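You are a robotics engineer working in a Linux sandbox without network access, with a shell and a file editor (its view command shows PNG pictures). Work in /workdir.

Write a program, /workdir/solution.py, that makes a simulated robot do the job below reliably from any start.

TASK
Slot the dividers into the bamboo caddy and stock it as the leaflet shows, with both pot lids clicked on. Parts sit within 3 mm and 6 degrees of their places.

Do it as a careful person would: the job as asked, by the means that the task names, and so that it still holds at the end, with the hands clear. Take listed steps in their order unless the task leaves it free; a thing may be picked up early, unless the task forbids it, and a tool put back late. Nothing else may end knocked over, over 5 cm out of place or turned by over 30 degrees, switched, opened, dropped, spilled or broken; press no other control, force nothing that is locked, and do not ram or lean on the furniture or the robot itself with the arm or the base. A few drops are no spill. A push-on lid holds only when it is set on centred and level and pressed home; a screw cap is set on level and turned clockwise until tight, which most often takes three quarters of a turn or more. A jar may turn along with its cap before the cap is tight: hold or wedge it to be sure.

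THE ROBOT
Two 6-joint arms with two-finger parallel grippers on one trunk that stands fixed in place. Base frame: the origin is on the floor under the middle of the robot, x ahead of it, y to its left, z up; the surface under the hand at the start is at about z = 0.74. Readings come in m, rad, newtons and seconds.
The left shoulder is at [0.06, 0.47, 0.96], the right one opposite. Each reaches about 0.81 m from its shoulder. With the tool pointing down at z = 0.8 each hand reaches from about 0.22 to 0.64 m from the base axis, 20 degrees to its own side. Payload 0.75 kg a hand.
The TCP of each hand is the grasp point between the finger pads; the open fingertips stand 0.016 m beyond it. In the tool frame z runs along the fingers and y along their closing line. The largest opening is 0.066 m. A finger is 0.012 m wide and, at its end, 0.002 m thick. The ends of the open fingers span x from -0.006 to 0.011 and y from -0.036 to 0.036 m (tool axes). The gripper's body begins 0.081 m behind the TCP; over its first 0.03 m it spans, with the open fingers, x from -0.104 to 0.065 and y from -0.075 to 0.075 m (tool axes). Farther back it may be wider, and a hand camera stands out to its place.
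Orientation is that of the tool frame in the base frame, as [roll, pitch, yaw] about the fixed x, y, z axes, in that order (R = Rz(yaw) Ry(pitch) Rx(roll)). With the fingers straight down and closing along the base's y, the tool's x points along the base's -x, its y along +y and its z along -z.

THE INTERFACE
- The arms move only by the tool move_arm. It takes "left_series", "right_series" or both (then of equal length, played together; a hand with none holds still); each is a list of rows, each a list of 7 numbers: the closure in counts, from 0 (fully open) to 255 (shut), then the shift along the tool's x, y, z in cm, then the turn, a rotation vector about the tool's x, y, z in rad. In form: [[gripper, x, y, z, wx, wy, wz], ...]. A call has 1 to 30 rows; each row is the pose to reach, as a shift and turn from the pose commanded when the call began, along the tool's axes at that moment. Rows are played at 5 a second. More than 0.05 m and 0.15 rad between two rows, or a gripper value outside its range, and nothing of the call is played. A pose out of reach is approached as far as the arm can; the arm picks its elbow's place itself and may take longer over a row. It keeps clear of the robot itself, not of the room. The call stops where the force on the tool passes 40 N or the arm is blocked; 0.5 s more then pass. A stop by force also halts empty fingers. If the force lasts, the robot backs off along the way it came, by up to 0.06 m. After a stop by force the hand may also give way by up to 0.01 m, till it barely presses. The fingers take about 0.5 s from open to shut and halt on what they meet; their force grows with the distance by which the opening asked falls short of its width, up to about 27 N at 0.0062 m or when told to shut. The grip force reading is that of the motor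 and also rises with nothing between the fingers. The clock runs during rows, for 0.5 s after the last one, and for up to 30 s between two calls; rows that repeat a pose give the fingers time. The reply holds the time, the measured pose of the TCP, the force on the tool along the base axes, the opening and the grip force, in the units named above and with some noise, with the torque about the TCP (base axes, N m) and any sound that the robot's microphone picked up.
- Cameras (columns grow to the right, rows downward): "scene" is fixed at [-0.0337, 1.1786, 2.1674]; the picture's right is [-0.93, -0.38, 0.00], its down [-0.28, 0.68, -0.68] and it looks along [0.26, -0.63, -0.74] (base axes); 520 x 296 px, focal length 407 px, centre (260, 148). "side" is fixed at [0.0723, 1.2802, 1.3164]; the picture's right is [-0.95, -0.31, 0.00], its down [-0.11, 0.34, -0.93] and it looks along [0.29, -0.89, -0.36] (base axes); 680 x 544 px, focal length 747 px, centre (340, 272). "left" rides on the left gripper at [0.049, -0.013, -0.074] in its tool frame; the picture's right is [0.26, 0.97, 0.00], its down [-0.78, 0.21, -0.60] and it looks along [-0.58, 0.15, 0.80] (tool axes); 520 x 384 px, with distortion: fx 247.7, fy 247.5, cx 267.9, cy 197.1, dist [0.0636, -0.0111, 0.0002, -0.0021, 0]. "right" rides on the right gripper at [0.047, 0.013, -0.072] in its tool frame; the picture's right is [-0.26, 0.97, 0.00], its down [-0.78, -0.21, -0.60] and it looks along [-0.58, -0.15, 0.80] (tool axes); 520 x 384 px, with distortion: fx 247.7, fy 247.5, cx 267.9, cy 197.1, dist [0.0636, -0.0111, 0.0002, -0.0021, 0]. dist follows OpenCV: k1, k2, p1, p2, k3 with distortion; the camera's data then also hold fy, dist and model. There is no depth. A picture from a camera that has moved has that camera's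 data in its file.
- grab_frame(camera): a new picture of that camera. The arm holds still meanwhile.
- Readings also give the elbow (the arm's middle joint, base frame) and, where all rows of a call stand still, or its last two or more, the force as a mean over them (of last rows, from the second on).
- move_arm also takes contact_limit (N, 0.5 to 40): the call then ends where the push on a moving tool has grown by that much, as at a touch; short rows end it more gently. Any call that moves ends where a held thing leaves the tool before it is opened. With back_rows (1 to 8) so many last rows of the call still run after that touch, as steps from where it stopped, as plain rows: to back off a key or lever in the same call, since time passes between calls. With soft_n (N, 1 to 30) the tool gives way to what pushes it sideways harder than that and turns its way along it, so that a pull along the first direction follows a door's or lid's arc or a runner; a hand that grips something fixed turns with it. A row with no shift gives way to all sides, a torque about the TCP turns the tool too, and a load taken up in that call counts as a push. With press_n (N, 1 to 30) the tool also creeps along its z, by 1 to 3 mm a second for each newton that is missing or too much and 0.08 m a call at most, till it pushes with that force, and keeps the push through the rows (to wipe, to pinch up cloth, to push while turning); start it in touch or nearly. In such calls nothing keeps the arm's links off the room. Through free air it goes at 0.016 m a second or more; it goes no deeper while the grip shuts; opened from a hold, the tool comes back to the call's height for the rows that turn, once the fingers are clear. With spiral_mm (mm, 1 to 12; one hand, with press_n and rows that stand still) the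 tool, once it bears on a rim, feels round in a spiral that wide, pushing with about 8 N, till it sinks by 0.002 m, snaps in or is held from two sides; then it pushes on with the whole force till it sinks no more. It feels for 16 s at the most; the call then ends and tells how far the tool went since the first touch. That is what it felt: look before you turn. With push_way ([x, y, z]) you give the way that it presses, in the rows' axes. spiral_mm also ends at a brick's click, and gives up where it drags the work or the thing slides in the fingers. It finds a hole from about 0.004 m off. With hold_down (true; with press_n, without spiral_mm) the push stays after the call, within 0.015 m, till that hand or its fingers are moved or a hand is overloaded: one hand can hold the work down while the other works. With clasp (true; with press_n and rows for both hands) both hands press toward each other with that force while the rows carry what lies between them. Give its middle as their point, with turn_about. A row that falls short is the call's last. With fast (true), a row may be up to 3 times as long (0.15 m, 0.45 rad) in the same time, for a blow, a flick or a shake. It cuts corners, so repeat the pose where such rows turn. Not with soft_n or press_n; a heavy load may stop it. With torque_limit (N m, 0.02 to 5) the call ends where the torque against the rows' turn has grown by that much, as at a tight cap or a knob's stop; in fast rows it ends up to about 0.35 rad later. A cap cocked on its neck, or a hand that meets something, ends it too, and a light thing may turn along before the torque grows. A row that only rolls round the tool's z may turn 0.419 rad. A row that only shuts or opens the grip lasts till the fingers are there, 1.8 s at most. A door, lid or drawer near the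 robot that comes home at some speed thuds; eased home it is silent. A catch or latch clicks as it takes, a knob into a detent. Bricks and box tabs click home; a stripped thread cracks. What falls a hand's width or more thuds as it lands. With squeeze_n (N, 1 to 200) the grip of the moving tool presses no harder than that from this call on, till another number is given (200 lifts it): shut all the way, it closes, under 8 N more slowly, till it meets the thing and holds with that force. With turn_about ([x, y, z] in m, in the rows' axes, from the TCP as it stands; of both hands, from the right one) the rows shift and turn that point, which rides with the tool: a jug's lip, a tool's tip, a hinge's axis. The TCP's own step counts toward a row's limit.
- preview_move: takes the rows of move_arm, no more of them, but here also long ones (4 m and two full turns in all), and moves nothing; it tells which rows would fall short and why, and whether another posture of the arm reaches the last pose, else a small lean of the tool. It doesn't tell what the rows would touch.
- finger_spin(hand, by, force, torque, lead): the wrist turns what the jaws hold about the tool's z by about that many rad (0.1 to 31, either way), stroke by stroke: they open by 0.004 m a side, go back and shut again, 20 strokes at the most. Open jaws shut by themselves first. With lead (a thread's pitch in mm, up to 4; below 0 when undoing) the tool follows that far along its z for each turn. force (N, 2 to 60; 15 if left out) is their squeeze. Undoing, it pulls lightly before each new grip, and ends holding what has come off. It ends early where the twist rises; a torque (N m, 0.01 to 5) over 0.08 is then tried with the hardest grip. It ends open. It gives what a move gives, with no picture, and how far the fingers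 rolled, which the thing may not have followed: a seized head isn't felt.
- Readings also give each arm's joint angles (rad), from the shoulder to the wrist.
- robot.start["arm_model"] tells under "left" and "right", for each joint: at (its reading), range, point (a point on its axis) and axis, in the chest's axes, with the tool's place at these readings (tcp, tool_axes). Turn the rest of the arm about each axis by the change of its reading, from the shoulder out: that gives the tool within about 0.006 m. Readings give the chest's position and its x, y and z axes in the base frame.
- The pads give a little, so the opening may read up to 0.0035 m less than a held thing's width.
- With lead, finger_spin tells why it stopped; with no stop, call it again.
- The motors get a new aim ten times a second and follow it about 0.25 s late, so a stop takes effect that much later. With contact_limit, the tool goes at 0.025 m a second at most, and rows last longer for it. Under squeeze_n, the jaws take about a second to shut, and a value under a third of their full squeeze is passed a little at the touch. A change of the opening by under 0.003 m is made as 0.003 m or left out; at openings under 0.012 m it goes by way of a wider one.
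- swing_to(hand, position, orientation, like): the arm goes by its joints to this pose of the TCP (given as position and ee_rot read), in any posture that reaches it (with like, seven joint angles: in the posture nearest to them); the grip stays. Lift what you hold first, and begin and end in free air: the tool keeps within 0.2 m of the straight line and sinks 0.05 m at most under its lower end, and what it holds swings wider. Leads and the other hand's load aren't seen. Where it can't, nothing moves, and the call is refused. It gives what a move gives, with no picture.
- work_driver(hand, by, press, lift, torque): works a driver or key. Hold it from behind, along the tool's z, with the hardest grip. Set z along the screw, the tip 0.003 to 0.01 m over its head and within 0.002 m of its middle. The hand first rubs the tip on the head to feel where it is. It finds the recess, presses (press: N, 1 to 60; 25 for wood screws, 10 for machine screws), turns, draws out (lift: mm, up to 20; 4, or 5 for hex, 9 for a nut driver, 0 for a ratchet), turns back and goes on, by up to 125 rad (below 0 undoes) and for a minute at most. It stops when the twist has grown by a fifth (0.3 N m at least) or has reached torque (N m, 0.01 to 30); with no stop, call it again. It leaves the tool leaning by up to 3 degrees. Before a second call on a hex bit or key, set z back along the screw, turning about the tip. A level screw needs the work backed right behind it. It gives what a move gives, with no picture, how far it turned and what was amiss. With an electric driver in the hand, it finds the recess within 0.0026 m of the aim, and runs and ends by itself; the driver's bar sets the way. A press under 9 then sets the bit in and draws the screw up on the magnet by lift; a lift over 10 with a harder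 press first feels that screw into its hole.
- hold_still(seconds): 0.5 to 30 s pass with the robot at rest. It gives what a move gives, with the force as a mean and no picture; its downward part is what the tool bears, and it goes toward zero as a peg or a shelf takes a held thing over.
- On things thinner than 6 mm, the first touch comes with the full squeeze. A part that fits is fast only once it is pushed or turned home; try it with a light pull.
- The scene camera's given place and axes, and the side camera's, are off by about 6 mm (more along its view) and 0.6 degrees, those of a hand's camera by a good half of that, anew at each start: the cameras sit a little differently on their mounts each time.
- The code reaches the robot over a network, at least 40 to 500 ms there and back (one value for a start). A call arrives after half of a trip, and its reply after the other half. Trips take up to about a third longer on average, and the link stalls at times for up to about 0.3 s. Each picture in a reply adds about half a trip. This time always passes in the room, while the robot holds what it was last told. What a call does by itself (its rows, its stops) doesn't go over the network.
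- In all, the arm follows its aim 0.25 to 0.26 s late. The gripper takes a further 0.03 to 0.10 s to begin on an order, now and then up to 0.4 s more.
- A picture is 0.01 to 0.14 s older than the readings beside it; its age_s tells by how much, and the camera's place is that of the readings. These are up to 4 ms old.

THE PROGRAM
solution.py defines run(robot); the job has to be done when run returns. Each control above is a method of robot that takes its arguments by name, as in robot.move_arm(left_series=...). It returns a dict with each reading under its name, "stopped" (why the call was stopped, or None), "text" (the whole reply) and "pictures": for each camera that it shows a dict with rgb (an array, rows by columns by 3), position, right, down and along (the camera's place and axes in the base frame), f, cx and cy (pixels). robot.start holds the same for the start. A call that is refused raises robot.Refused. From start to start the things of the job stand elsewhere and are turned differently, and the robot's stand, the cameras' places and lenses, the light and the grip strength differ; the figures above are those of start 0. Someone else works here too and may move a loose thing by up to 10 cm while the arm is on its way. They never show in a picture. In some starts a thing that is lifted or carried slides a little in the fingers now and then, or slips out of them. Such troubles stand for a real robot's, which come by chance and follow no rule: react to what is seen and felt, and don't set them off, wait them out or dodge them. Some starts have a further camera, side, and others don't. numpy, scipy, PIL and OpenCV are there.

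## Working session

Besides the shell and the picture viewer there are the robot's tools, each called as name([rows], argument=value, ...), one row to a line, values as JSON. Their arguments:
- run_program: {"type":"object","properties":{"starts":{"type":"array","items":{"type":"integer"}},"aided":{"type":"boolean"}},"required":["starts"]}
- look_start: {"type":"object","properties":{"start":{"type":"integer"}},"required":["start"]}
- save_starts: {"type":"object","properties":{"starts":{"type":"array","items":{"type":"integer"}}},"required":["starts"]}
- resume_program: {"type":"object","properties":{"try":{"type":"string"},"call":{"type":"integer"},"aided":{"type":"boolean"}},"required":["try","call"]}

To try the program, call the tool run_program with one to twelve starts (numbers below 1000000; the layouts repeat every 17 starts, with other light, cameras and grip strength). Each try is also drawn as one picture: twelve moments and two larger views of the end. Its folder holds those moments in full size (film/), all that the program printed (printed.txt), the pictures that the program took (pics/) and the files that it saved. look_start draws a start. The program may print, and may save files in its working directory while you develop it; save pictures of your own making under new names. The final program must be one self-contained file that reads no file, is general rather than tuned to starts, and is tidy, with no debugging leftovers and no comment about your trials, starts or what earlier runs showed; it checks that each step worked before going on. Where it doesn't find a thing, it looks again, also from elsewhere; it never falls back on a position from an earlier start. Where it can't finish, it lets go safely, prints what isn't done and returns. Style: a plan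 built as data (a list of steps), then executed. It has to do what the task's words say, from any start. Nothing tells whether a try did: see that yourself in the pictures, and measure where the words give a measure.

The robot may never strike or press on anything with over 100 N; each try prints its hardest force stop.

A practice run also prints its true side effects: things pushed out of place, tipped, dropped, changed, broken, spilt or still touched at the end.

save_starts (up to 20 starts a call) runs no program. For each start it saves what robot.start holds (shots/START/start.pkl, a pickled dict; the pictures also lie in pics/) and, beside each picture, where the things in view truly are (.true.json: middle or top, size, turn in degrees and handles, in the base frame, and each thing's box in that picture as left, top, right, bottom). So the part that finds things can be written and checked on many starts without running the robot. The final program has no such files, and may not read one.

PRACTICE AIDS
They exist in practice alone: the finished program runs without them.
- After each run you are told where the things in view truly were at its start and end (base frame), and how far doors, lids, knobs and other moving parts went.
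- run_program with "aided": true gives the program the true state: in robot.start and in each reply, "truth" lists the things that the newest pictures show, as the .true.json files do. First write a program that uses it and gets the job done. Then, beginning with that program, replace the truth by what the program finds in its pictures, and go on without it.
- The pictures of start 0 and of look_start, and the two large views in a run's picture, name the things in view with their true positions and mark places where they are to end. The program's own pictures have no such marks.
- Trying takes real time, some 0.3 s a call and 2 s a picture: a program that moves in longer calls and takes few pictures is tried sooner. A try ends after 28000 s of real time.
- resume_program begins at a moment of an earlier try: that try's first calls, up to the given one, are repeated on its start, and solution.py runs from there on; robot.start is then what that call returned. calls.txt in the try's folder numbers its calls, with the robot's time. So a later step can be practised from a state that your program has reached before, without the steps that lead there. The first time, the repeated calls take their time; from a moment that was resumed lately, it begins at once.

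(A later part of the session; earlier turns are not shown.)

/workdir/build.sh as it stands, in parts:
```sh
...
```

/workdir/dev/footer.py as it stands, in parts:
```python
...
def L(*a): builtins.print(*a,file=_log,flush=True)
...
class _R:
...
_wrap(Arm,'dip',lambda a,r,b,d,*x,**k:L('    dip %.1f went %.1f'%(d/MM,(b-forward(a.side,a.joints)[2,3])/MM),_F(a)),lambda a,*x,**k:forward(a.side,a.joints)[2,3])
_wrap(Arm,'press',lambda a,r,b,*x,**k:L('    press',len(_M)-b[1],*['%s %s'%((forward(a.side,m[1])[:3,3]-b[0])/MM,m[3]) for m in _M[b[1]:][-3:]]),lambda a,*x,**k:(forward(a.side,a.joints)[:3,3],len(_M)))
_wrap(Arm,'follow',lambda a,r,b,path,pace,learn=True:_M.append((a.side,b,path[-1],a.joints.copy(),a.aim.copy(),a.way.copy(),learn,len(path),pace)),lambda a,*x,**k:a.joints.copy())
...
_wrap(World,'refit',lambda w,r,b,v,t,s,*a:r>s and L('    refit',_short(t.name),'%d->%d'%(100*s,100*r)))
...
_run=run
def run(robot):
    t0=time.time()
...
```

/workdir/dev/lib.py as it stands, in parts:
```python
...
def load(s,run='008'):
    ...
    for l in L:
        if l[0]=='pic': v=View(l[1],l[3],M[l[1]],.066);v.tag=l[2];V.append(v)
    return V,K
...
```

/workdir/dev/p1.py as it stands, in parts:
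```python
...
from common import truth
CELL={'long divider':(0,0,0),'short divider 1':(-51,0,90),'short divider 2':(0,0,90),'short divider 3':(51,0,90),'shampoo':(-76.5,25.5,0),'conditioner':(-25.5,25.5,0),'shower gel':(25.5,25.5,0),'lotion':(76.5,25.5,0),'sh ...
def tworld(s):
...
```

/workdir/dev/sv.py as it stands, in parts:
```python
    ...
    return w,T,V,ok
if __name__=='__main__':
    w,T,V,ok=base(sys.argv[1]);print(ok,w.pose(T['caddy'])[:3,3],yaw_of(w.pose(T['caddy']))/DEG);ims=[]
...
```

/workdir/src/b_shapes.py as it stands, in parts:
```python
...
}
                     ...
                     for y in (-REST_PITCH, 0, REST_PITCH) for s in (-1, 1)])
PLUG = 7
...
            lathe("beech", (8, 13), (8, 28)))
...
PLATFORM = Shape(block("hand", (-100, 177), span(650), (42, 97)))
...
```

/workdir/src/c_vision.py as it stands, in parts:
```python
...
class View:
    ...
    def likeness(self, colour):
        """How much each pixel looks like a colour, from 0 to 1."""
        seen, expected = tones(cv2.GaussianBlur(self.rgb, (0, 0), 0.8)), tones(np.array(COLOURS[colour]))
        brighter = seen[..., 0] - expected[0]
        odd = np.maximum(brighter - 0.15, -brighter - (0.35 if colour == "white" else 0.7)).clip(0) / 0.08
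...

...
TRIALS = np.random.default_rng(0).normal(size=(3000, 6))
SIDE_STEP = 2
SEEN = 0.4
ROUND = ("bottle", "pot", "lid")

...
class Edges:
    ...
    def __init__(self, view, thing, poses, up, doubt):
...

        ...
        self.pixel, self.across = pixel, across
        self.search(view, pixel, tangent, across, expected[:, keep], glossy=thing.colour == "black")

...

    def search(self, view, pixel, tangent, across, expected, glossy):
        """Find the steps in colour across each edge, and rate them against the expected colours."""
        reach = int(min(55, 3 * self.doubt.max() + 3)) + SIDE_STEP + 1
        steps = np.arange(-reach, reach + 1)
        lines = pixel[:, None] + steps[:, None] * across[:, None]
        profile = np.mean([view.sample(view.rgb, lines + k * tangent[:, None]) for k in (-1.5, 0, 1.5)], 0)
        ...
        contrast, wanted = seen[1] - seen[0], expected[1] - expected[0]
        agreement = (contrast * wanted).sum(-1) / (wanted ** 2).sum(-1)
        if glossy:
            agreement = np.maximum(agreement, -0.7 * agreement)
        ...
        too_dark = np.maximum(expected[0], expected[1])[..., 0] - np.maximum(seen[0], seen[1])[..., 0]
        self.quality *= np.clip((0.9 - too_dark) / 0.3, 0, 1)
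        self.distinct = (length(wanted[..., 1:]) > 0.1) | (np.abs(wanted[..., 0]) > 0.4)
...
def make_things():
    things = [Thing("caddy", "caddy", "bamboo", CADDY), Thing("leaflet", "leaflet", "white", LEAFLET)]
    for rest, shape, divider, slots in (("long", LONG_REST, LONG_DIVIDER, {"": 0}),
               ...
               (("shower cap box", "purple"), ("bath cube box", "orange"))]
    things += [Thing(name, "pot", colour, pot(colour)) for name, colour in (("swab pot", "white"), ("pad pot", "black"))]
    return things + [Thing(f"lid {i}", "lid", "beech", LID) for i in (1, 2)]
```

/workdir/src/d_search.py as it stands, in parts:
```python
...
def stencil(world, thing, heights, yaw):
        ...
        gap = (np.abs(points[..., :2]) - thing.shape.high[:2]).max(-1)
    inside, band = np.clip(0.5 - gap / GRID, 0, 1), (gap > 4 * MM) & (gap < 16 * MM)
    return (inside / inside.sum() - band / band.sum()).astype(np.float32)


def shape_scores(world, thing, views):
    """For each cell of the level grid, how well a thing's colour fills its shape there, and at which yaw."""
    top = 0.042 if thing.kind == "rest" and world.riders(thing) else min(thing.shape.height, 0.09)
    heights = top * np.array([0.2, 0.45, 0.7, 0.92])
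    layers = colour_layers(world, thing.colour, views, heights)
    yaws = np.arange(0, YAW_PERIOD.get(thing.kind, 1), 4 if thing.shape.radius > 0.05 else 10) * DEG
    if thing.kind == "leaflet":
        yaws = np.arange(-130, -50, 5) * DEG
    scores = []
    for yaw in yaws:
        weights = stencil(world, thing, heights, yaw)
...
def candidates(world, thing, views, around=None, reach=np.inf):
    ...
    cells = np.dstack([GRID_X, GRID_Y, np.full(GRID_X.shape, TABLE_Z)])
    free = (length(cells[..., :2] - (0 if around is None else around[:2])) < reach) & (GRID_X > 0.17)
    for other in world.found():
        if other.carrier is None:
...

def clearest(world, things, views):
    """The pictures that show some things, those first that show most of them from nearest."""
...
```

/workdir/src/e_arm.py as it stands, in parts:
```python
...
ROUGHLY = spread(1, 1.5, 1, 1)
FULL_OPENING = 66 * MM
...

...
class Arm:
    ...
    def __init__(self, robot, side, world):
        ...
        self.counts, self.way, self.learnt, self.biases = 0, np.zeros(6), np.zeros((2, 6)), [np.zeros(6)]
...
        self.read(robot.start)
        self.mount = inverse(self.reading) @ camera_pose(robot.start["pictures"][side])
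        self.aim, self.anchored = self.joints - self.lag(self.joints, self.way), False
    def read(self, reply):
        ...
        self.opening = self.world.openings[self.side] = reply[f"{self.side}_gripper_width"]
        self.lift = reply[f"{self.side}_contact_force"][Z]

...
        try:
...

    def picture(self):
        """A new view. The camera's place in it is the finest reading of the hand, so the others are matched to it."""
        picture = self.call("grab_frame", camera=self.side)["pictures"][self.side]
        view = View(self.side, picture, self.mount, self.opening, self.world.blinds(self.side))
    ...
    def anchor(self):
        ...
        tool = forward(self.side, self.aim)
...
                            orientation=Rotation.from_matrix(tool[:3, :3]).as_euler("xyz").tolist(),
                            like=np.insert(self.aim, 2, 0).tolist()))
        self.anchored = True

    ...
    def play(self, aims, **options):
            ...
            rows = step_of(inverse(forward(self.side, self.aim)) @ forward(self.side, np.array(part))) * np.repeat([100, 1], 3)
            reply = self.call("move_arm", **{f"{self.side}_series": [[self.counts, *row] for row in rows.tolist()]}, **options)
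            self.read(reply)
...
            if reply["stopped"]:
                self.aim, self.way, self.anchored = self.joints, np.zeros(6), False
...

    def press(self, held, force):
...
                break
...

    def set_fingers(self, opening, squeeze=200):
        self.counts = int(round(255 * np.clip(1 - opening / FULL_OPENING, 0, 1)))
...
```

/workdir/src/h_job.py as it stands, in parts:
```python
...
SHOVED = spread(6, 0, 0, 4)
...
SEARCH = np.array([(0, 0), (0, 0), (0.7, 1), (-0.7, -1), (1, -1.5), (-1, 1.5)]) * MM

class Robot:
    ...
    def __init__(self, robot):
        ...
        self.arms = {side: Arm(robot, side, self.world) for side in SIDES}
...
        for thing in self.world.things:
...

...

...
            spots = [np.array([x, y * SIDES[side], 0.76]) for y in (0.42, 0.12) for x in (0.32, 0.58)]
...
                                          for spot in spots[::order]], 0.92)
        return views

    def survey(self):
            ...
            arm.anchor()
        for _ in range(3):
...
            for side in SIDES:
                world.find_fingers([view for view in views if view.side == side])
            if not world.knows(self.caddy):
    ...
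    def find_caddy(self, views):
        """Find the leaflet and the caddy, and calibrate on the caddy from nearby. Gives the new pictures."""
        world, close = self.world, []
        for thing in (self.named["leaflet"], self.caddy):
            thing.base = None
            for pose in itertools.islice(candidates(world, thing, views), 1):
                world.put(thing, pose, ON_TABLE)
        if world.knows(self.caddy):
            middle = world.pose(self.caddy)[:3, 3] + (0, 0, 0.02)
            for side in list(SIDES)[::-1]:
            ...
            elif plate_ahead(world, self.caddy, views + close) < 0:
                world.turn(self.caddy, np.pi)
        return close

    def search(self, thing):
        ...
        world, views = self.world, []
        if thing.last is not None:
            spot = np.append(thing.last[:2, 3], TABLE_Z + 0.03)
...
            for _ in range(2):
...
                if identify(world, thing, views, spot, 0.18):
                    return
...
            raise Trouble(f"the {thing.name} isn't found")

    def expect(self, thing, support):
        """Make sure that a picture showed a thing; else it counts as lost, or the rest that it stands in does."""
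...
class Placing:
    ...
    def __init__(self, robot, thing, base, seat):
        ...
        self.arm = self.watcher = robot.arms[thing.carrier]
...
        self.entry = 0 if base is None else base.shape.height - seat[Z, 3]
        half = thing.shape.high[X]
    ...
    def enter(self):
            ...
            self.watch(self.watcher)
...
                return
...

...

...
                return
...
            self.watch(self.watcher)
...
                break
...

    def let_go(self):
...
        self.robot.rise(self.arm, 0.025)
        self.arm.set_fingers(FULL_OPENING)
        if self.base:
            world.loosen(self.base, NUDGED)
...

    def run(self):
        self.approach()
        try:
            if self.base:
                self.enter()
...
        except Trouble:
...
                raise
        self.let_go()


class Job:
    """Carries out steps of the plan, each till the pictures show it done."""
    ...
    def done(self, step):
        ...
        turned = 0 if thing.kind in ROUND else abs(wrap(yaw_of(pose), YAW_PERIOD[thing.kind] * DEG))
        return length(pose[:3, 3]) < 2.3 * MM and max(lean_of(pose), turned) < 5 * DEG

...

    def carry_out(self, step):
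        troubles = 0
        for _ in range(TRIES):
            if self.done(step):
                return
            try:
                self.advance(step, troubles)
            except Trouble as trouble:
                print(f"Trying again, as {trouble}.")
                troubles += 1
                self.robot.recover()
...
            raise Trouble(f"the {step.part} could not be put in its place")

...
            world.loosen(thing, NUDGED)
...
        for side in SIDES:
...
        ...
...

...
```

View /workdir/pics/a.png

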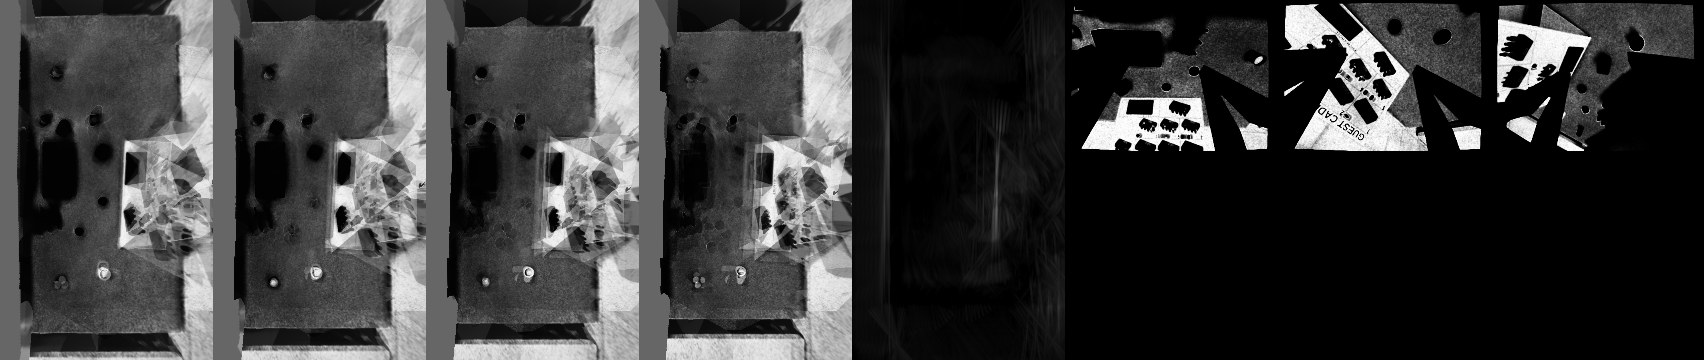

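```bash
cd /workdir && python - <<'E'
import re
def sub(f,a,b):
    s=open('src/'+f).read();assert a in s,(f,a);open('src/'+f,'w').write(s.replace(a,b,1))
sub('b_shapes.py','''PLUG = 9
LID = Shape(lathe("beech", (16.5, 0), (16.5, PLUG)), lathe("beech", (20.5, PLUG), (20.5, 13)),
            lathe("beech", (8, 13), (8, 28)))
LEAFLET = Shape(Solid("white", [(x, y + dy, z) for x in span(210) for y, z in ((-96, 0), (90, 265)) for dy in (0, 3)]))''',
'''PLUG = 7
LID = Shape(lathe("grey", (17, 0), (17, PLUG)), lathe("beech", (20.5, PLUG), (20.5, 12.5), (20, 13)),
            lathe("beech", (8, 13), (8, 28)))
LEAFLET = Shape(Solid("white", [(x, y, z) for x in span(210) for y, z in ((-96, 0), (93, 265), (93, 0))]))''')
sub('e_arm.py','''        self.read(robot.start)
''','''        self.snaps = 0
        self.read(robot.start)
''')
sub('e_arm.py','''        self.lift = reply[f"{self.side}_contact_force"][Z]
''','''        self.lift = reply[f"{self.side}_contact_force"][Z]

    def call(self, control, **arguments):
        """Use one of the robot's controls, and listen for a snap."""
        try:
            reply = getattr(self.robot, control)(**arguments)
        except self.robot.Refused as refusal:
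            raise Trouble(f"the {self.side} arm refused: {refusal}") from refusal
        self.snaps += "snap" in reply["text"] or "click" in reply["text"]
        return reply
''')
sub('e_arm.py','self.robot.grab_frame(camera=self.side)','self.call("grab_frame", camera=self.side)')
sub('e_arm.py','''        self.read(self.robot.swing_to(hand=self.side, position=tool[:3, 3].tolist(),
                                      orientation=Rotation.from_matrix(tool[:3, :3]).as_euler("xyz").tolist(),
                                      like=np.insert(self.aim, 2, 0).tolist()))
''','''        self.read(self.call("swing_to", hand=self.side, position=tool[:3, 3].tolist(),
                            orientation=Rotation.from_matrix(tool[:3, :3]).as_euler("xyz").tolist(),
                            like=np.insert(self.aim, 2, 0).tolist()))
''')
sub('e_arm.py',''' Gives the text of the replies."""''','"""')
sub('e_arm.py','''        text = ""
''','')
sub('e_arm.py','''self.robot.move_arm(**{f"{self.side}_series": [[self.counts, *row] for row in rows.tolist()]}, **options)''','''self.call("move_arm", **{f"{self.side}_series": [[self.counts, *row] for row in rows.tolist()]}, **options)''')
sub('e_arm.py','''            self.aim, text = part[-1], text + reply["text"]
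''','''            self.aim = part[-1]
''')
sub('e_arm.py','''        return text
''','')
s=open('src/e_arm.py').read();a=s.index('    def press(');b=s.index('    def set_fingers(')
s=s[:a]+'''    def press(self, held, force):
        """Push an upright frame straight down, up to a force or till something snaps, and ease off again."""
        aim, joints, snaps = self.aim, self.joints, self.snaps
        slopes = jacobian(self.side, joints, held)
        for _ in range(20):
            drift = slopes @ (self.joints - joints) * (np.arange(6) != Z)
            self.play([self.aim - PRESS_STEP * slopes[Z] / STIFFNESS - 0.5 * np.linalg.solve(slopes, drift)])
            if self.snaps > snaps or self.lift > force:
                break
        self.play([aim])

'''+s[b:]
s=s.replace('FULL_OPENING = 66 * MM','FULL_OPENING = 66 * MM\nPRESS_STEP = 3  # N')
open('src/e_arm.py','w').write(s)

sub('h_job.py','''LET_GO = spread(1, 1.5, 1.5, 1.5)
''','''LET_GO = spread(1, 0.5, 1, 1.5)
IN_GROOVE = np.array([0.5 * MM, 0.3 * MM, 0.2 * MM, 0.3 * DEG, 0.1 * DEG, 0.1 * DEG])
''')
sub('h_job.py','self.caddy, self.out = self.named["caddy"], set(SIDES)','self.caddy, self.out, self.swings = self.named["caddy"], set(SIDES), itertools.count(50, 73)')
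sub('h_job.py','''    def sweep(self, side, swing):
        """Pictures of one half of the table, from well above everything."""
        spots = [np.array([x, y * SIDES[side], 0.76]) for y in (0.42, 0.12) for x in (0.32, 0.58)]
        return self.pictures(side, [(spot, 0.38, turn, 25 * DEG) for turn, order in ((swing, 1), (-swing, -1))
                                    for spot in spots[::order]], 0.92)
''','''    def idle(self):
        return [side for side in SIDES if not self.held(self.arms[side])]

    def sweep(self):
        """Pictures of the table from well above everything, from other sides each time."""
        views, swing = [], next(self.swings) * DEG
        for side in self.idle():
            spots = [np.array([x, y * SIDES[side], 0.76]) for y in (0.42, 0.12) for x in (0.32, 0.58)]
            views += self.pictures(side, [(spot, 0.38, turn, 25 * DEG) for turn, order in ((swing, 1), (-swing, -1))
                                          for spot in spots[::order]], 0.92)
        return views
''')
sub('h_job.py','''        for swing in (50, 125, 85):
            for side in SIDES:
                views += self.sweep(side, swing * DEG)
                world''','''        for _ in range(3):
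            views += self.sweep()
            for side in SIDES:
                world''')
s=open('src/h_job.py').read();a=s.index('        sides = [side for side in SIDES if not');b=s.index('    def expect(')
s=s[:a]+'''        if thing.last is not None:
            spot = np.append(thing.last[:2, 3], TABLE_Z + 0.03)
            side = min(self.idle(), key=lambda side: length(spot - shoulder_of(side)))
            for _ in range(2):
                swings = sorted(wrap(next(self.swings) * DEG) for _ in range(4))
                views += self.pictures(side, [(spot, 0.33, swing, 25 * DEG) for swing in swings], 0.9)
                if identify(world, thing, views, spot, 0.18):
                    return
        if not identify(world, thing, views + self.sweep()):
            raise Trouble(f"the {thing.name} isn't found")

'''+s[b:]
a=s.index('    def let_go(self):');b=s.index('class Job:')
s=s[:a]+'''    def snapped(self):
        return self.arm.snaps > self.snaps

    def click_on(self):
        """Press a lid home; where it doesn't snap, let it settle level between the fingers and press again."""
        for force in (28, 32, 34):
            if not self.snapped():
                self.arm.press(self.hold(), force)
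            if self.snapped():
                return
            self.arm.set_fingers(self.arm.opening + RELEASE_PLAY)
            self.arm.set_fingers(0, GRIPS["lid"].squeeze)
            self.watch(self.watcher)
            if self.foot_heights().min() > 5 * MM:
                break
        raise Trouble(f"the {self.thing.name} doesn't click on")

    def let_go(self):
        """Open the fingers and lift them. Grooves and pots leave what sits in them no choice of place."""
        world, thing = self.world, self.thing
        pose, doubt = (self.goal(), IN_GROOVE) if self.snug and self.base else (world.pose(thing), LET_GO)
        self.arm.set_fingers(GRIPS[thing.kind].width * MM + RELEASE_PLAY)
        world.put(thing, pose, doubt, self.base)
        self.robot.rise(self.arm, 0.025)
        self.arm.set_fingers(FULL_OPENING)
        if self.base:
            world.loosen(self.base, NUDGED)
        for arm in dict.fromkeys((self.arm, self.watcher)):
            self.robot.look(arm)

    def run(self):
        self.approach()
        try:
            if self.base:
                self.enter()
            self.click_on() if self.base and self.thing.kind == "lid" else self.set_down()
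        except Trouble:
            if not self.snapped():
                raise
        self.let_go()


'''+s[b:]
s=s.replace('''        self.snug = thing.kind in ("divider", "lid")
''','''        self.snug, self.snaps = thing.kind in ("divider", "lid"), self.arm.snaps
''')
s=s.replace('''            if self.foot_heights().max() < self.entry - (1.5 if self.thing.kind == "lid" else 4) * MM:''','''            if self.snapped() or self.foot_heights().max() < self.entry - (1 if self.thing.kind == "lid" else 4) * MM:''')
s=s.replace("< 2.7 * MM and max","< 2.3 * MM and max")
a=s.index('    def carry_out(self, step):')
s=s[:a]+'''    def carry_out(self, step):
        troubles = 0
        for _ in range(TRIES):
            if self.done(step):
                return
            try:
                self.advance(step, troubles)
            except Trouble as trouble:
                print(f"Trying again, as {trouble}.")
                troubles += 1
                self.robot.recover()
        if not self.done(step):
            raise Trouble(f"the {step.part} could not be put in its place")

    def inspect(self):
        """Measure the stocked caddy anew, from several sides. Tells whether every step still holds."""
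        world, caddy = self.world, self.robot.caddy
        stock = [thing for thing in world.riders(caddy) if thing.kind not in ("divider", "lid")]
        for thing in [caddy] + stock:
            world.loosen(thing, NUDGED)
        spots, supports = place(world.pose(caddy), np.array([(x, 0, 0.06) for x in (-0.08, 0, 0.08)])), []
        for side in SIDES:
            self.robot.park(OTHER[side])
            for swing in (-100, 0, 100):
                if arm := self.robot.face(side, spots, 0.18, swing * DEG, 25 * DEG):
                    supports.append(self.robot.look(arm, caddy))
        for thing in stock:
            if max(support.get(part, 0) for support in supports for part in [thing] + world.riders(thing)) < SEEN:
                world.lose(thing)
        return all(map(self.done, PLAN))

    def leave(self):
        """Put down whatever is still held, and take the hands clear."""
        for side, arm in self.robot.arms.items():
            try:
                if thing := self.robot.held(arm):
                    Placing(self.robot, thing, *plan_release(self.world, thing)).run()
                self.robot.park(side)
            except Trouble as trouble:
                print(f"The {side} hand stays where it is, as {trouble}.")
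                arm.set_fingers(FULL_OPENING)


def run(robot):
    job = Job(Robot(robot))
    try:
        job.robot.survey()
        for _ in range(3):
            for step in PLAN:
                job.carry_out(step)
            if job.inspect():
                break
    except Trouble as trouble:
        print(f"Stopping, as {trouble}.")
    job.leave()
    undone = [f"{step.part} on the {step.base}" for step in PLAN if not job.done(step)]
    print("Not done: " + ", ".join(undone) if undone else "The caddy is stocked and both lids are clicked on.")
'''
open('src/h_job.py','w').write(s)

f=open('dev/footer.py').read()
f=f.replace('''_wrap(Arm,'press',lambda a,r,b,*x,**k:L('    press',r,*['\\n        %s %s'%((forward(a.side,m[1])[:3,3]-b[0])/MM,m[3]) for m in _M[b[1]:]])''','''_wrap(Arm,'press',lambda a,r,b,*x,**k:L('    press',len(_M)-b[1],*['%s %s'%((forward(a.side,m[1])[:3,3]-b[0])/MM,m[3]) for m in _M[b[1]:][-3:]])''')
f=f.replace("_run=run\n",'''_wrap(Robot,'__init__',lambda j,r,b,x:pickle.dump({s:a.mount for s,a in j.arms.items()},open('mounts.pkl','wb')))
def _rep(j,r,b):
    w=j.world;L('INSPECT',r,'call',_S['calls']);K=_S['truth']
    for st in PLAN:
        t=j.parts.get(st)
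        if t and w.knows(t) and t.kind!='divider': L('   ',t.name,_f(inverse(st.seat)@w.local(t)))
_wrap(Job,'inspect',_rep,lambda j:_S.update(focus=None))
_run=run
''')
f=f.replace("def print(*a): L('##',*a);builtins.print(*a)","def print(*a): L('##',*a);builtins.print(str(a[0]).replace('Trying again, as the','T:')[:60])")
open('dev/footer.py','w').write(f)
E
./build.sh footer; cd dev; python - <<'E'
from sv import *
for run in('018_start2','018_start9'):
    if run[-1]=='9': S=pickle.load(open('/workdir/shots/9/start.pkl','rb'))
    w,T,V,ok=base(run)
    print(w.pose(T['leaflet'])[:3,3],yaw_of(w.pose(T['leaflet']))/DEG)
    t=T['leaflet'];t.base=None
    s,y=shape_scores(w,t,V[:16]);print(s.max(0)[::6])
    print([identify(w,T[n],V) for n in('long rest','short rest','lid 1','lid 2')],[w.pose(T[n])[:2,3] for n in('long rest','short rest','lid 1','lid 2') if w.knows(T[n])])
E
```

```text
[ 0.86 -0.51  0.74] -90.00000000004239
[0.12 0.08 0.05 0.04 0.04 0.04 0.04 0.04 0.04 0.04 0.05 0.06 0.07 0.07 0.06 0.06 0.07 0.07 0.09 0.11 0.11 0.12 0.12 0.13 0.12 0.13 0.13 0.1  0.1  0.12 0.16 0.18 0.2
 0.15 0.1  0.07]
[False, True, True, True] [array([0.28, 0.16]), array([0.51, 0.08]), array([0.42, 0.2 ])]
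[ 0.86 -0.51  0.74] -89.9999999997595
[0.12 0.07 0.06 0.04 0.03 0.02 0.01 0.02 0.06 0.05 0.04 0.05 0.05 0.05 0.06 0.07 0.07 0.07 0.08 0.09 0.12 0.12 0.12 0.13 0.13 0.1  0.1  0.1  0.1  0.09 0.1  0.17 0.22
 0.18 0.12 0.08]
[True, True, True, True] [array([0.23, 0.13]), array([0.3 , 0.36]), array([0.51, 0.34]), array([0.32, 0.49])]
```

```bash
cd /workdir/dev && python - <<'E'
s=open('lib.py').read().replace("v=View(l[1],l[3],M[l[1]],.066)","v=View(l[1],l[3],M[l[1]],.066,[Thing('robot','robot','hand',PLATFORM,base=on_table(0,0))])")
open('lib.py','w').write(s)
E
cat > lf.py <<'E'
from sv import *
def notable(v,c=None):
    s=tones(cv2.GaussianBlur(v.rgb,(0,0),.8))
    return np.clip(np.maximum((s[...,0]-.08)/.12,(length(s[...,1:])-.08)/.1),0,1).astype(np.float32)
ims=[]
for run in('018_start2','018_start9',0,3,4,5,7,10,15):
    if isinstance(run,str): w,V=views(run,1,50)
    else: V,K=load(run);V=V[:24];w=World(make_things())
    t=w.things[1];old=View.likeness;View.likeness=notable
    s,y=shape_scores(w,t,V);L=colour_layers(w,'white',V,np.array([.0]))[...,0];View.likeness=old
    s=s*(GRID_X>.5)*(GRID_X<.8)*(abs(GRID_Y)<.35);c=np.unravel_index(s.argmax(),s.shape);print(run,s.max(),GRID_X[c],GRID_Y[c],y[c]/DEG)
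    im=np.dstack([np.clip((L+.4)*255,0,255)]*3).astype(np.uint8);P=place(on_table(GRID_X[c],GRID_Y[c],y[c]),np.array([(-.21,-.096,0),(.21,-.096,0),(.21,.09,0),(-.21,.09,0)]))
    cv2.polylines(im,[((P[:,:2]-(.1,-.72))/GRID).astype(np.int32)],True,(0,0,255));ims.append(im)
mont(ims,'/workdir/pics/a.png',9)
E
python lf.py
```

```text
018_start2 0.2969875 0.6280000000000004 0.06800000000000073 -85.0
018_start9 0.30971637 0.6440000000000005 0.12000000000000077 -95.0
0 0.2639202 0.7200000000000005 0.0360000000000007 -85.0
3 0.30863607 0.5120000000000003 -0.10399999999999943 -95.0
4 0.28257293 0.5240000000000004 -0.011999999999999345 -59.99999999999999
5 0.31544238 0.6560000000000005 0.11200000000000077 -95.0
7 0.30451116 0.7040000000000005 -0.13599999999999945 -80.0
10 0.29512313 0.6640000000000005 -0.06399999999999939 -85.0
15 0.25821403 0.7240000000000005 0.05200000000000071 -85.0
```

View /workdir/pics/a.png

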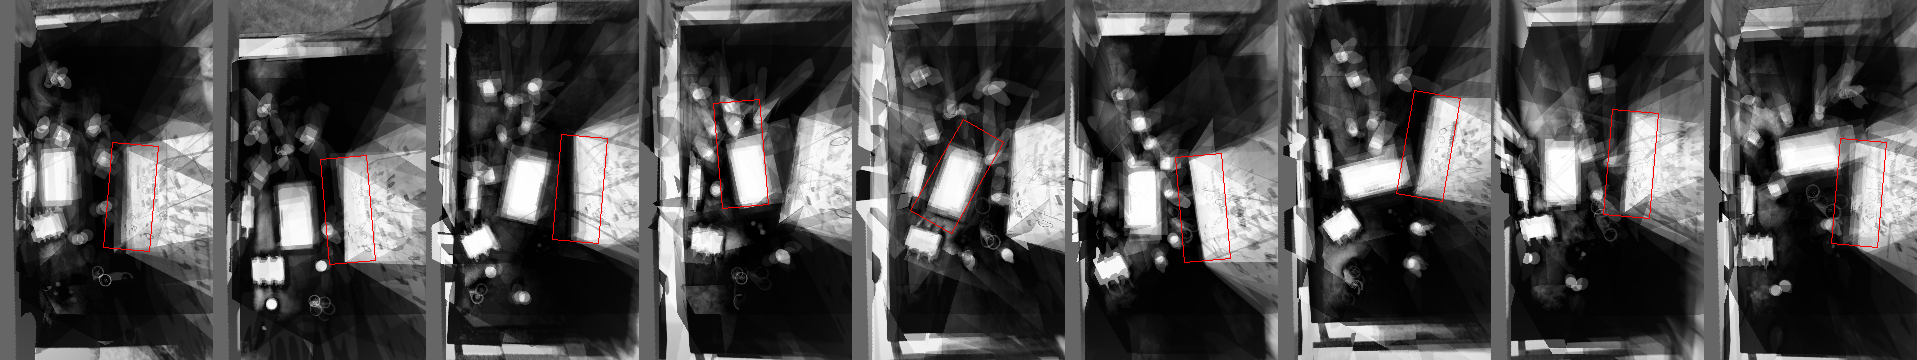

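```bash
cd /workdir && python - <<'E'
def sub(f,a,b):
    s=open('src/'+f).read();assert a in s,(f,a);open('src/'+f,'w').write(s.replace(a,b,1))
sub('d_search.py','''    heights = top * np.array([0.2, 0.45, 0.7, 0.92])
    layers = colour_layers(world, thing.colour, views, heights)
    yaws = np.arange(0, YAW_PERIOD.get(thing.kind, 1), 4 if thing.shape.radius > 0.05 else 10) * DEG
    if thing.kind == "leaflet":
        yaws = np.arange(-130, -50, 5) * DEG
    scores = []
''','''    heights = top * np.array([0.2, 0.45, 0.7, 0.92])
    yaws = np.arange(0, YAW_PERIOD.get(thing.kind, 1), 4 if thing.shape.radius > 0.05 else 10) * DEG
    if thing.kind == "leaflet":
        heights, yaws = np.zeros(1), np.arange(-130, -50, 3) * DEG
    layers, scores = colour_layers(world, thing.colour, views, heights), []
''')
sub('d_search.py','''    inside, band = np.clip(0.5 - gap / GRID, 0, 1), (gap > 4 * MM) & (gap < 16 * MM)
''','''    inside, band = np.clip(0.5 - gap / GRID, 0, 1), (gap > 4 * MM) & (gap < 16 * MM)
    if thing.kind == "leaflet":
        beside, behind = np.abs(points[..., X]) - thing.shape.high[X], points[..., Y] - thing.shape.low[Y]
        inside = (beside < 0) & (np.abs(behind - 0.02) < 0.02)
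        band = (np.abs(behind - 0.005) < 0.035) & (beside < 0.05) * ~inside * np.where(beside > 0, 2, 1)
''')
sub('d_search.py','''        band = (np.abs(behind - 0.005) < 0.035) & (beside < 0.05) * ~inside * np.where(beside > 0, 2, 1)
''','''        band = ((np.abs(behind - 0.01) < 0.03) & (beside < 0.05) & ~inside) * np.where(beside > 0, 2, 1)
''')
s=open('dev/lf.py').read().replace("old=View.likeness;View.likeness=notable","old=View.likeness").replace("s=s*(GRID_X>.5)*(GRID_X<.8)*(abs(GRID_Y)<.35);","s=s*(GRID_X>.17);").replace("print(run,s.max(),","print(run,s.max(),(s*(np.hypot(GRID_X-GRID_X[c],GRID_Y-GRID_Y[c])>.15)).max(),")
open('dev/lf.py','w').write(s)
E
cd dev; python lf.py
```

```text
018_start2 0.2208646 0.2064528 0.8000000000000006 -0.02799999999999936 -85.0
018_start9 0.25243634 0.21724506 0.7160000000000005 0.2640000000000009 -91.0
0 0.20941761 0.2021215 0.7720000000000006 0.17600000000000082 -76.0
3 0.28359425 0.14375189 0.8480000000000006 0.05200000000000071 -52.0
4 0.2583329 0.2051949 0.8880000000000007 0.020000000000000684 -130.0
5 0.28031492 0.23429129 0.7080000000000005 0.1400000000000008 -106.0
7 0.22026636 0.18354374 0.7720000000000006 -0.13199999999999945 -82.0
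10 0.20737115 0.19797733 0.7200000000000005 -0.0759999999999994 -88.0
15 0.2336086 0.19345495 0.8400000000000006 0.09600000000000075 -67.0
```

View /workdir/pics/a.png

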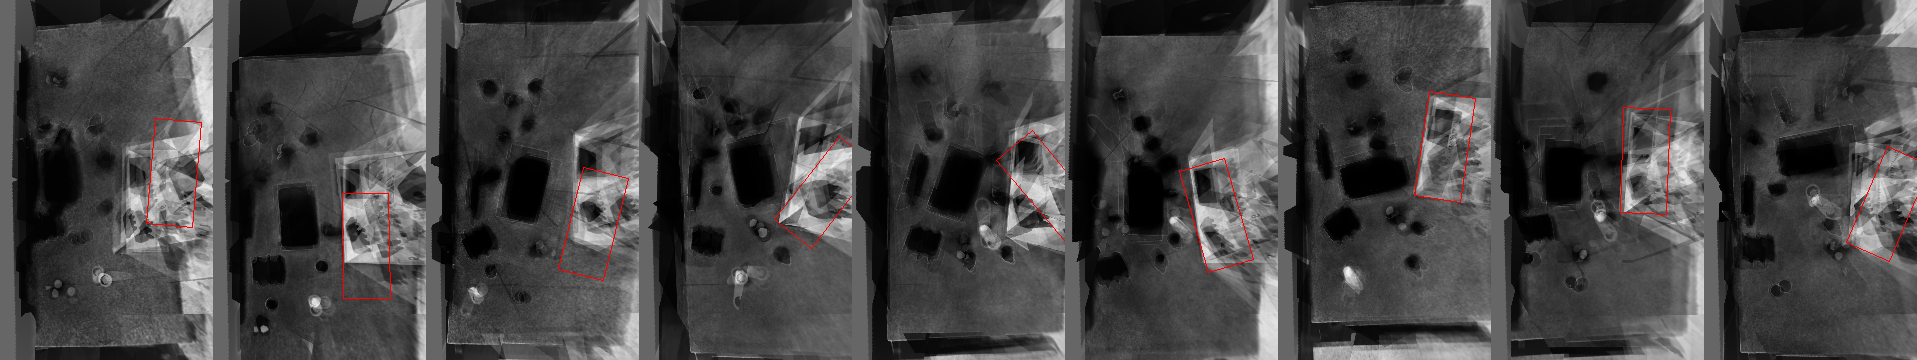

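```bash
cd /workdir && python - <<'E'
def sub(f,a,b):
    s=open('src/'+f).read();assert a in s,(f,a);open('src/'+f,'w').write(s.replace(a,b,1))
sub('c_vision.py','''        """How much each pixel looks like a colour, from 0 to 1."""
        seen, expected = tones(cv2.GaussianBlur(self.rgb, (0, 0), 0.8)), tones(np.array(COLOURS[colour]))
''','''        """How much each pixel looks like a colour, from 0 to 1; print is whatever is brighter or gayer than the table."""
        seen = tones(cv2.GaussianBlur(self.rgb, (0, 0), 0.8))
        if colour == "print":
            return np.clip((np.maximum(seen[..., 0], length(seen[..., 1:])) - 0.08) / 0.11, 0, 1)
        expected = tones(np.array(COLOURS[colour]))
''')
sub('c_vision.py','Thing("leaflet", "leaflet", "white", LEAFLET)','Thing("leaflet", "leaflet", "print", LEAFLET)')
sub('c_vision.py','brighter or gayer than','brighter or more colourful than')
sub('d_search.py','''        inside = (beside < 0) & (np.abs(behind - 0.02) < 0.02)
''','''        inside = (beside < 0) * (behind > 0) * np.exp(-behind / 0.08)
''')
sub('d_search.py','''& (beside < 0.05) & ~inside)''','''& (beside < 0.05) & (inside == 0))''')
E
cd dev; sed -i "s/colour_layers(w,'white'/colour_layers(w,'print'/" lf.py; python lf.py
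```

```text
018_start2 0.5631678 0.42386883 0.6880000000000005 0.06800000000000073 -88.0
018_start9 0.6582763 0.4270741 0.7160000000000005 0.11600000000000077 -91.0
0 0.6479322 0.46669346 0.7840000000000006 0.02800000000000069 -91.0
3 0.59050524 0.47912848 0.7960000000000006 -0.03199999999999936 -79.0
4 0.5765087 0.39858457 0.8240000000000006 6.661338147750939e-16 -85.0
5 0.69528294 0.44878498 0.7160000000000005 0.10800000000000076 -97.0
7 0.61667 0.4158371 0.7720000000000006 -0.12399999999999944 -82.0
10 0.59022456 0.4142993 0.7320000000000005 -0.06399999999999939 -88.0
15 0.50239325 0.41460156 0.7880000000000006 0.05200000000000071 -85.0
```

View /workdir/pics/a.png

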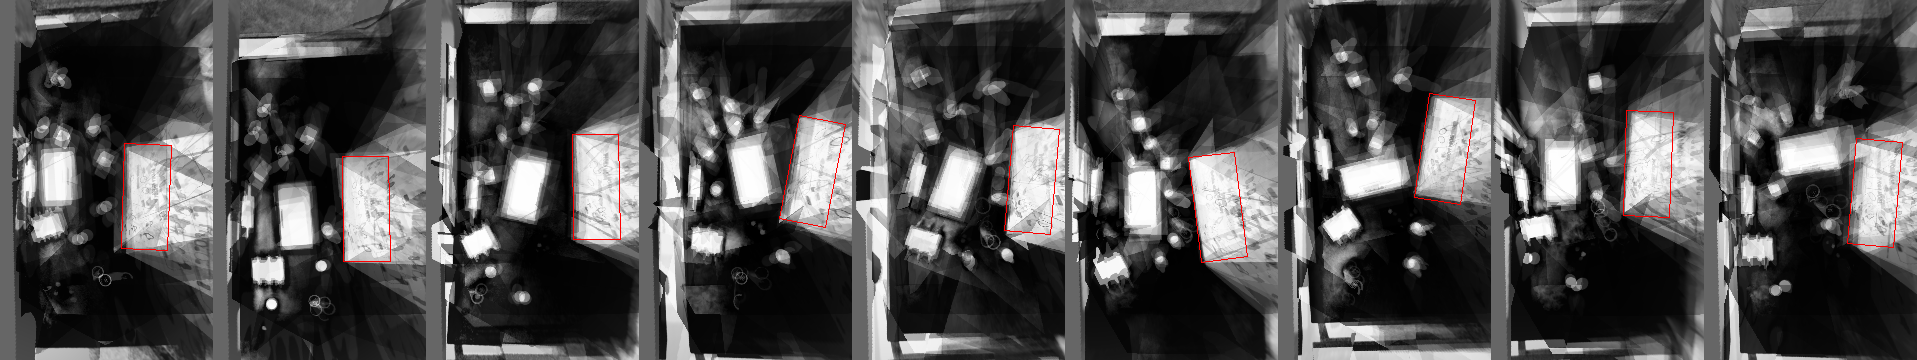

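```bash
cd /workdir && sed -i 's|np.exp(-behind / 0.08)|np.exp(-behind / 0.15)|' src/d_search.py && cd dev && python lf.py | cut -c1-60 && python sv.py 018_start2 "long rest"
```

```text
018_start2 0.5921522 0.47807914 0.6840000000000005 0.0680000
018_start9 0.6479478 0.4749245 0.7080000000000005 0.11200000
0 0.65132236 0.49723992 0.7760000000000006 0.028000000000000
3 0.59308016 0.45841533 0.7920000000000006 -0.02799999999999
4 0.55919266 0.4475652 0.8160000000000006 -0.027999999999999
5 0.6784284 0.48674262 0.7120000000000005 0.1040000000000007
7 0.6078738 0.4403723 0.7720000000000006 -0.1319999999999994
10 0.5876237 0.44195384 0.7280000000000005 -0.06399999999999
15 0.49821076 0.44731233 0.7800000000000006 0.04400000000000
True [ 0.33 -0.04  0.74] 89.68342299968127
long rest [([0.212, -0.032], 96), ([0.208, -0.004], 96), ([0.212, -0.06], 92), ([0.216, -0.088], 92)]
11 {'long rest': 0.72, 'long divider': 0.2} [212.9  -32.57] 93.73748133311457
43 {'long rest': 0.67, 'long divider': 0.2} [212.35 -32.25] 93.50817319168571
59 {'long rest': 0.3, 'long divider': 0.29} [212.35 -32.25] 93.50817319168571
34 {'long rest': 0.36, 'long divider': 0.35} [212.35 -32.25] 93.50817319168571
29 {'long rest': 0.5, 'long divider': 0.34} [212.35 -32.06] 93.51189928301926
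```

View /workdir/pics/a.png

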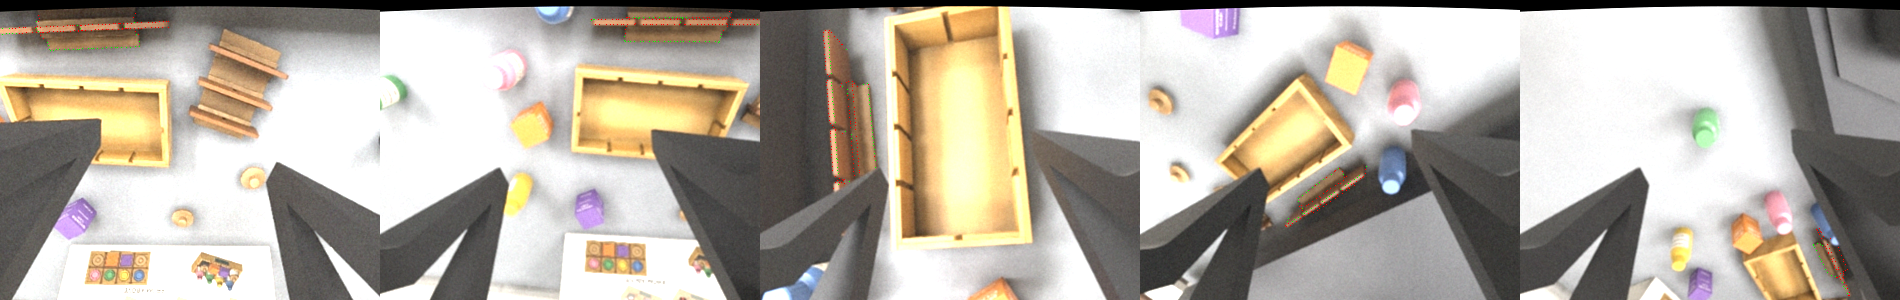

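```bash
cd /workdir/dev && cat > eb.py <<'E'
from sv import *
from ov import getlook
src=open('/workdir/src/c_vision.py').read()
w,T,V,ok=base('018_start2');w.put(T['long rest'],on_table(.2124,-.0323,93.5*DEG),ON_TABLE);identify(w,T['short rest'],V)
cases=[('shade',w,v,[T['long divider']]) for v in V if v.tag in(11,43,59,34,20,51,70)]+[('shadeR',w,v,[T['long rest']]) for v in V if v.tag in(11,43,59,34,20,51,70)]
for tag,names,ns in(('seat',['long divider'],(21,22,25,27,36,40,54,61,69)),('held',['short divider 3'],(59,60,61,64,65,66,67)),('black',['pad pot'],(141,142,143,146,147,156,160,161)),('lid',['lid 1'],(150,151,152,153,154,156)),('lid',['lid 2'],(159,160,161,162)),('caddy',['caddy'],(5,27,60,83,110,135,152,161)),('bottle',['shampoo'],(73,74,76,77,78,110,156)),('white',['swab pot'],(133,134,136,137,138,151))):
    for n in ns:
        w2,T2,v=getlook('018_start9',n);cases.append((tag,w2,v,[T2[k] for k in names]))
def sup(w,v,t,d):
    P=w.scene(v);P[t]=P[t]@frame(d);e=Edges(v,t,P,w.camera(v)[Z,:3],np.eye(6)*1e-8)
    if e.count<15: return np.nan
    e.match(np.zeros(6),0);return e.support
def ev(label,*subs):
    s=src
    for a,b in subs: assert a in s,a;s=s.replace(a,b)
    g=dict(globals());exec(s,g);globals()['Edges']=g['Edges'];R={}
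    for tag,w,v,ts in cases:
        for t in ts: R.setdefault(tag,[]).append([sup(w,v,t,(0,0,0)),np.nanmean([sup(w,v,t,np.array(d)*MM) for d in((3,3,0),(-3,-5,0),(0,0,4),(8,-8,0))])])
    print('%-10s'%label,' '.join('%s %d/%d'%(k,*(100*np.nanmean(r,0))) for k,r in R.items()))
A="agreement = (contrast * wanted).sum(-1) / (wanted ** 2).sum(-1)"
def B(b): return (A,f"agreement = (contrast * wanted) @ ({b}, 1, 1) / (wanted ** 2 @ ({b}, 1, 1))")
G=('glossy=thing.colour == "black"','glossy=thing.colour in ("black","walnut")')
D=('(0.9 - too_dark)','(1.4 - too_dark)')
if __name__=='__main__':
    ev('now');ev('b.15',B(.15));ev('b.05',B(.05));ev('G',G);ev('D',D);ev('b.15 G',B(.15),G);ev('b.15 G D',B(.15),G,D);ev('b.05 D',B(.05),D)
E
python eb.py 2>&1 | grep -v Warn
```

```text
  for t in ts: R.setdefault(tag,[]).append([sup(w,v,t,(0,0,0)),np.nanmean([sup(w,v,t,np.array(d)*MM) for d in((3,3,0),(-3,-5,0),(0,0,4),(8,-8,0))])])
now        shade 23/9 shadeR 43/13 seat 41/21 held 74/20 black 57/19 lid 64/21 caddy 83/16 bottle 69/16 white 81/21
b.15       shade 63/15 shadeR 45/12 seat 45/15 held 74/19 black 59/19 lid 67/22 caddy 85/16 bottle 69/16 white 81/22
b.05       shade 68/16 shadeR 45/12 seat 54/10 held 75/20 black 59/19 lid 65/21 caddy 86/16 bottle 69/16 white 80/21
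G          shade 62/17 shadeR 47/16 seat 90/29 held 80/25 black 57/19 lid 64/21 caddy 83/16 bottle 69/16 white 81/21
D          shade 28/11 shadeR 57/15 seat 42/21 held 76/20 black 57/20 lid 66/21 caddy 83/16 bottle 70/16 white 81/21
b.15 G     shade 75/19 shadeR 49/16 seat 85/23 held 79/23 black 59/19 lid 67/22 caddy 85/16 bottle 69/16 white 81/22
b.15 G D   shade 85/23 shadeR 65/23 seat 87/24 held 85/25 black 60/20 lid 68/22 caddy 85/16 bottle 69/16 white 81/22
b.05 D     shade 77/20 shadeR 60/15 seat 54/10 held 76/21 black 59/20 lid 66/21 caddy 86/16 bottle 69/16 white 80/22
```

```bash
cd /workdir && python - <<'E'
def sub(f,a,b):
    s=open('src/'+f).read();assert a in s,(f,a);open('src/'+f,'w').write(s.replace(a,b,1))
sub('c_vision.py',"agreement = (contrast * wanted).sum(-1) / (wanted ** 2).sum(-1)","agreement = (contrast * wanted) @ TELLING / (wanted ** 2 @ TELLING)")
sub('c_vision.py','glossy=thing.colour == "black"','fickle=thing.colour in ("black", "walnut")')
sub('c_vision.py','expected, glossy):','expected, fickle):')
sub('c_vision.py','''and rate them against the expected colours."""''','''and rate them against the expected colours.

        A fickle thing may look brighter or darker than its background, as gloss and shade have it.
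        """''')
sub('c_vision.py','if glossy:','if fickle:')
sub('c_vision.py','(0.9 - too_dark)','(1.4 - too_dark)')
sub('c_vision.py','SIDE_STEP = 2\n','SIDE_STEP = 2\nTELLING = np.array([0.15, 1, 1])  # brightness tells less about an edge than hue does\n')
sub('h_job.py','''        world, close = self.world, []
        for thing in (self.named["leaflet"], self.caddy):
            thing.base = None
            for pose in itertools.islice(candidates(world, thing, views), 1):
                world.put(thing, pose, ON_TABLE)
        if world.knows(self.caddy):
''','''        world, close = self.world, []
        for thing in (self.caddy, self.named["leaflet"]):
            guess(world, thing, views)
        if world.knows(self.caddy):
''')
sub('h_job.py','''                world.turn(self.caddy, np.pi)
''','''                world.turn(self.caddy, np.pi)
            guess(world, self.named["leaflet"], views + close)
''')
sub('d_search.py','''def clearest(''','''def guess(world, thing, views):
    """Take the best candidate for a large thing as it is."""
    thing.base = None
    for pose in itertools.islice(candidates(world, thing, views), 1):
        world.put(thing, pose, ON_TABLE)


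def clearest(''')
sub('d_search.py','''    free = (length(cells[..., :2] - (0 if around is None else around[:2])) < reach) & (GRID_X > 0.17)
''','''    free = length(cells[..., :2] - (0 if around is None else around[:2])) < reach
    free &= GRID_X > (0.55 if thing.kind == "leaflet" else 0.17)
''')
E
./build.sh footer; python -m pyflakes solution.py 2>/dev/null | head; cd dev; python - <<'E'
from sv import *
w,T,V,ok=base('018_start2')
for t in w.things[1:]:
    if t.kind=='leaflet': guess(w,t,V)
    elif t.base is None: print(t.name,identify(w,t,V),end=';')
print(w.pose(T['leaflet'])[:2,3])
E
```

```text
long rest True;short rest True;shampoo True;conditioner True;shower gel True;lotion True;shower cap box True;bath cube box True;swab pot True;pad pot True;lid 1 True;lid 2 True;[0.69 0.06]
```

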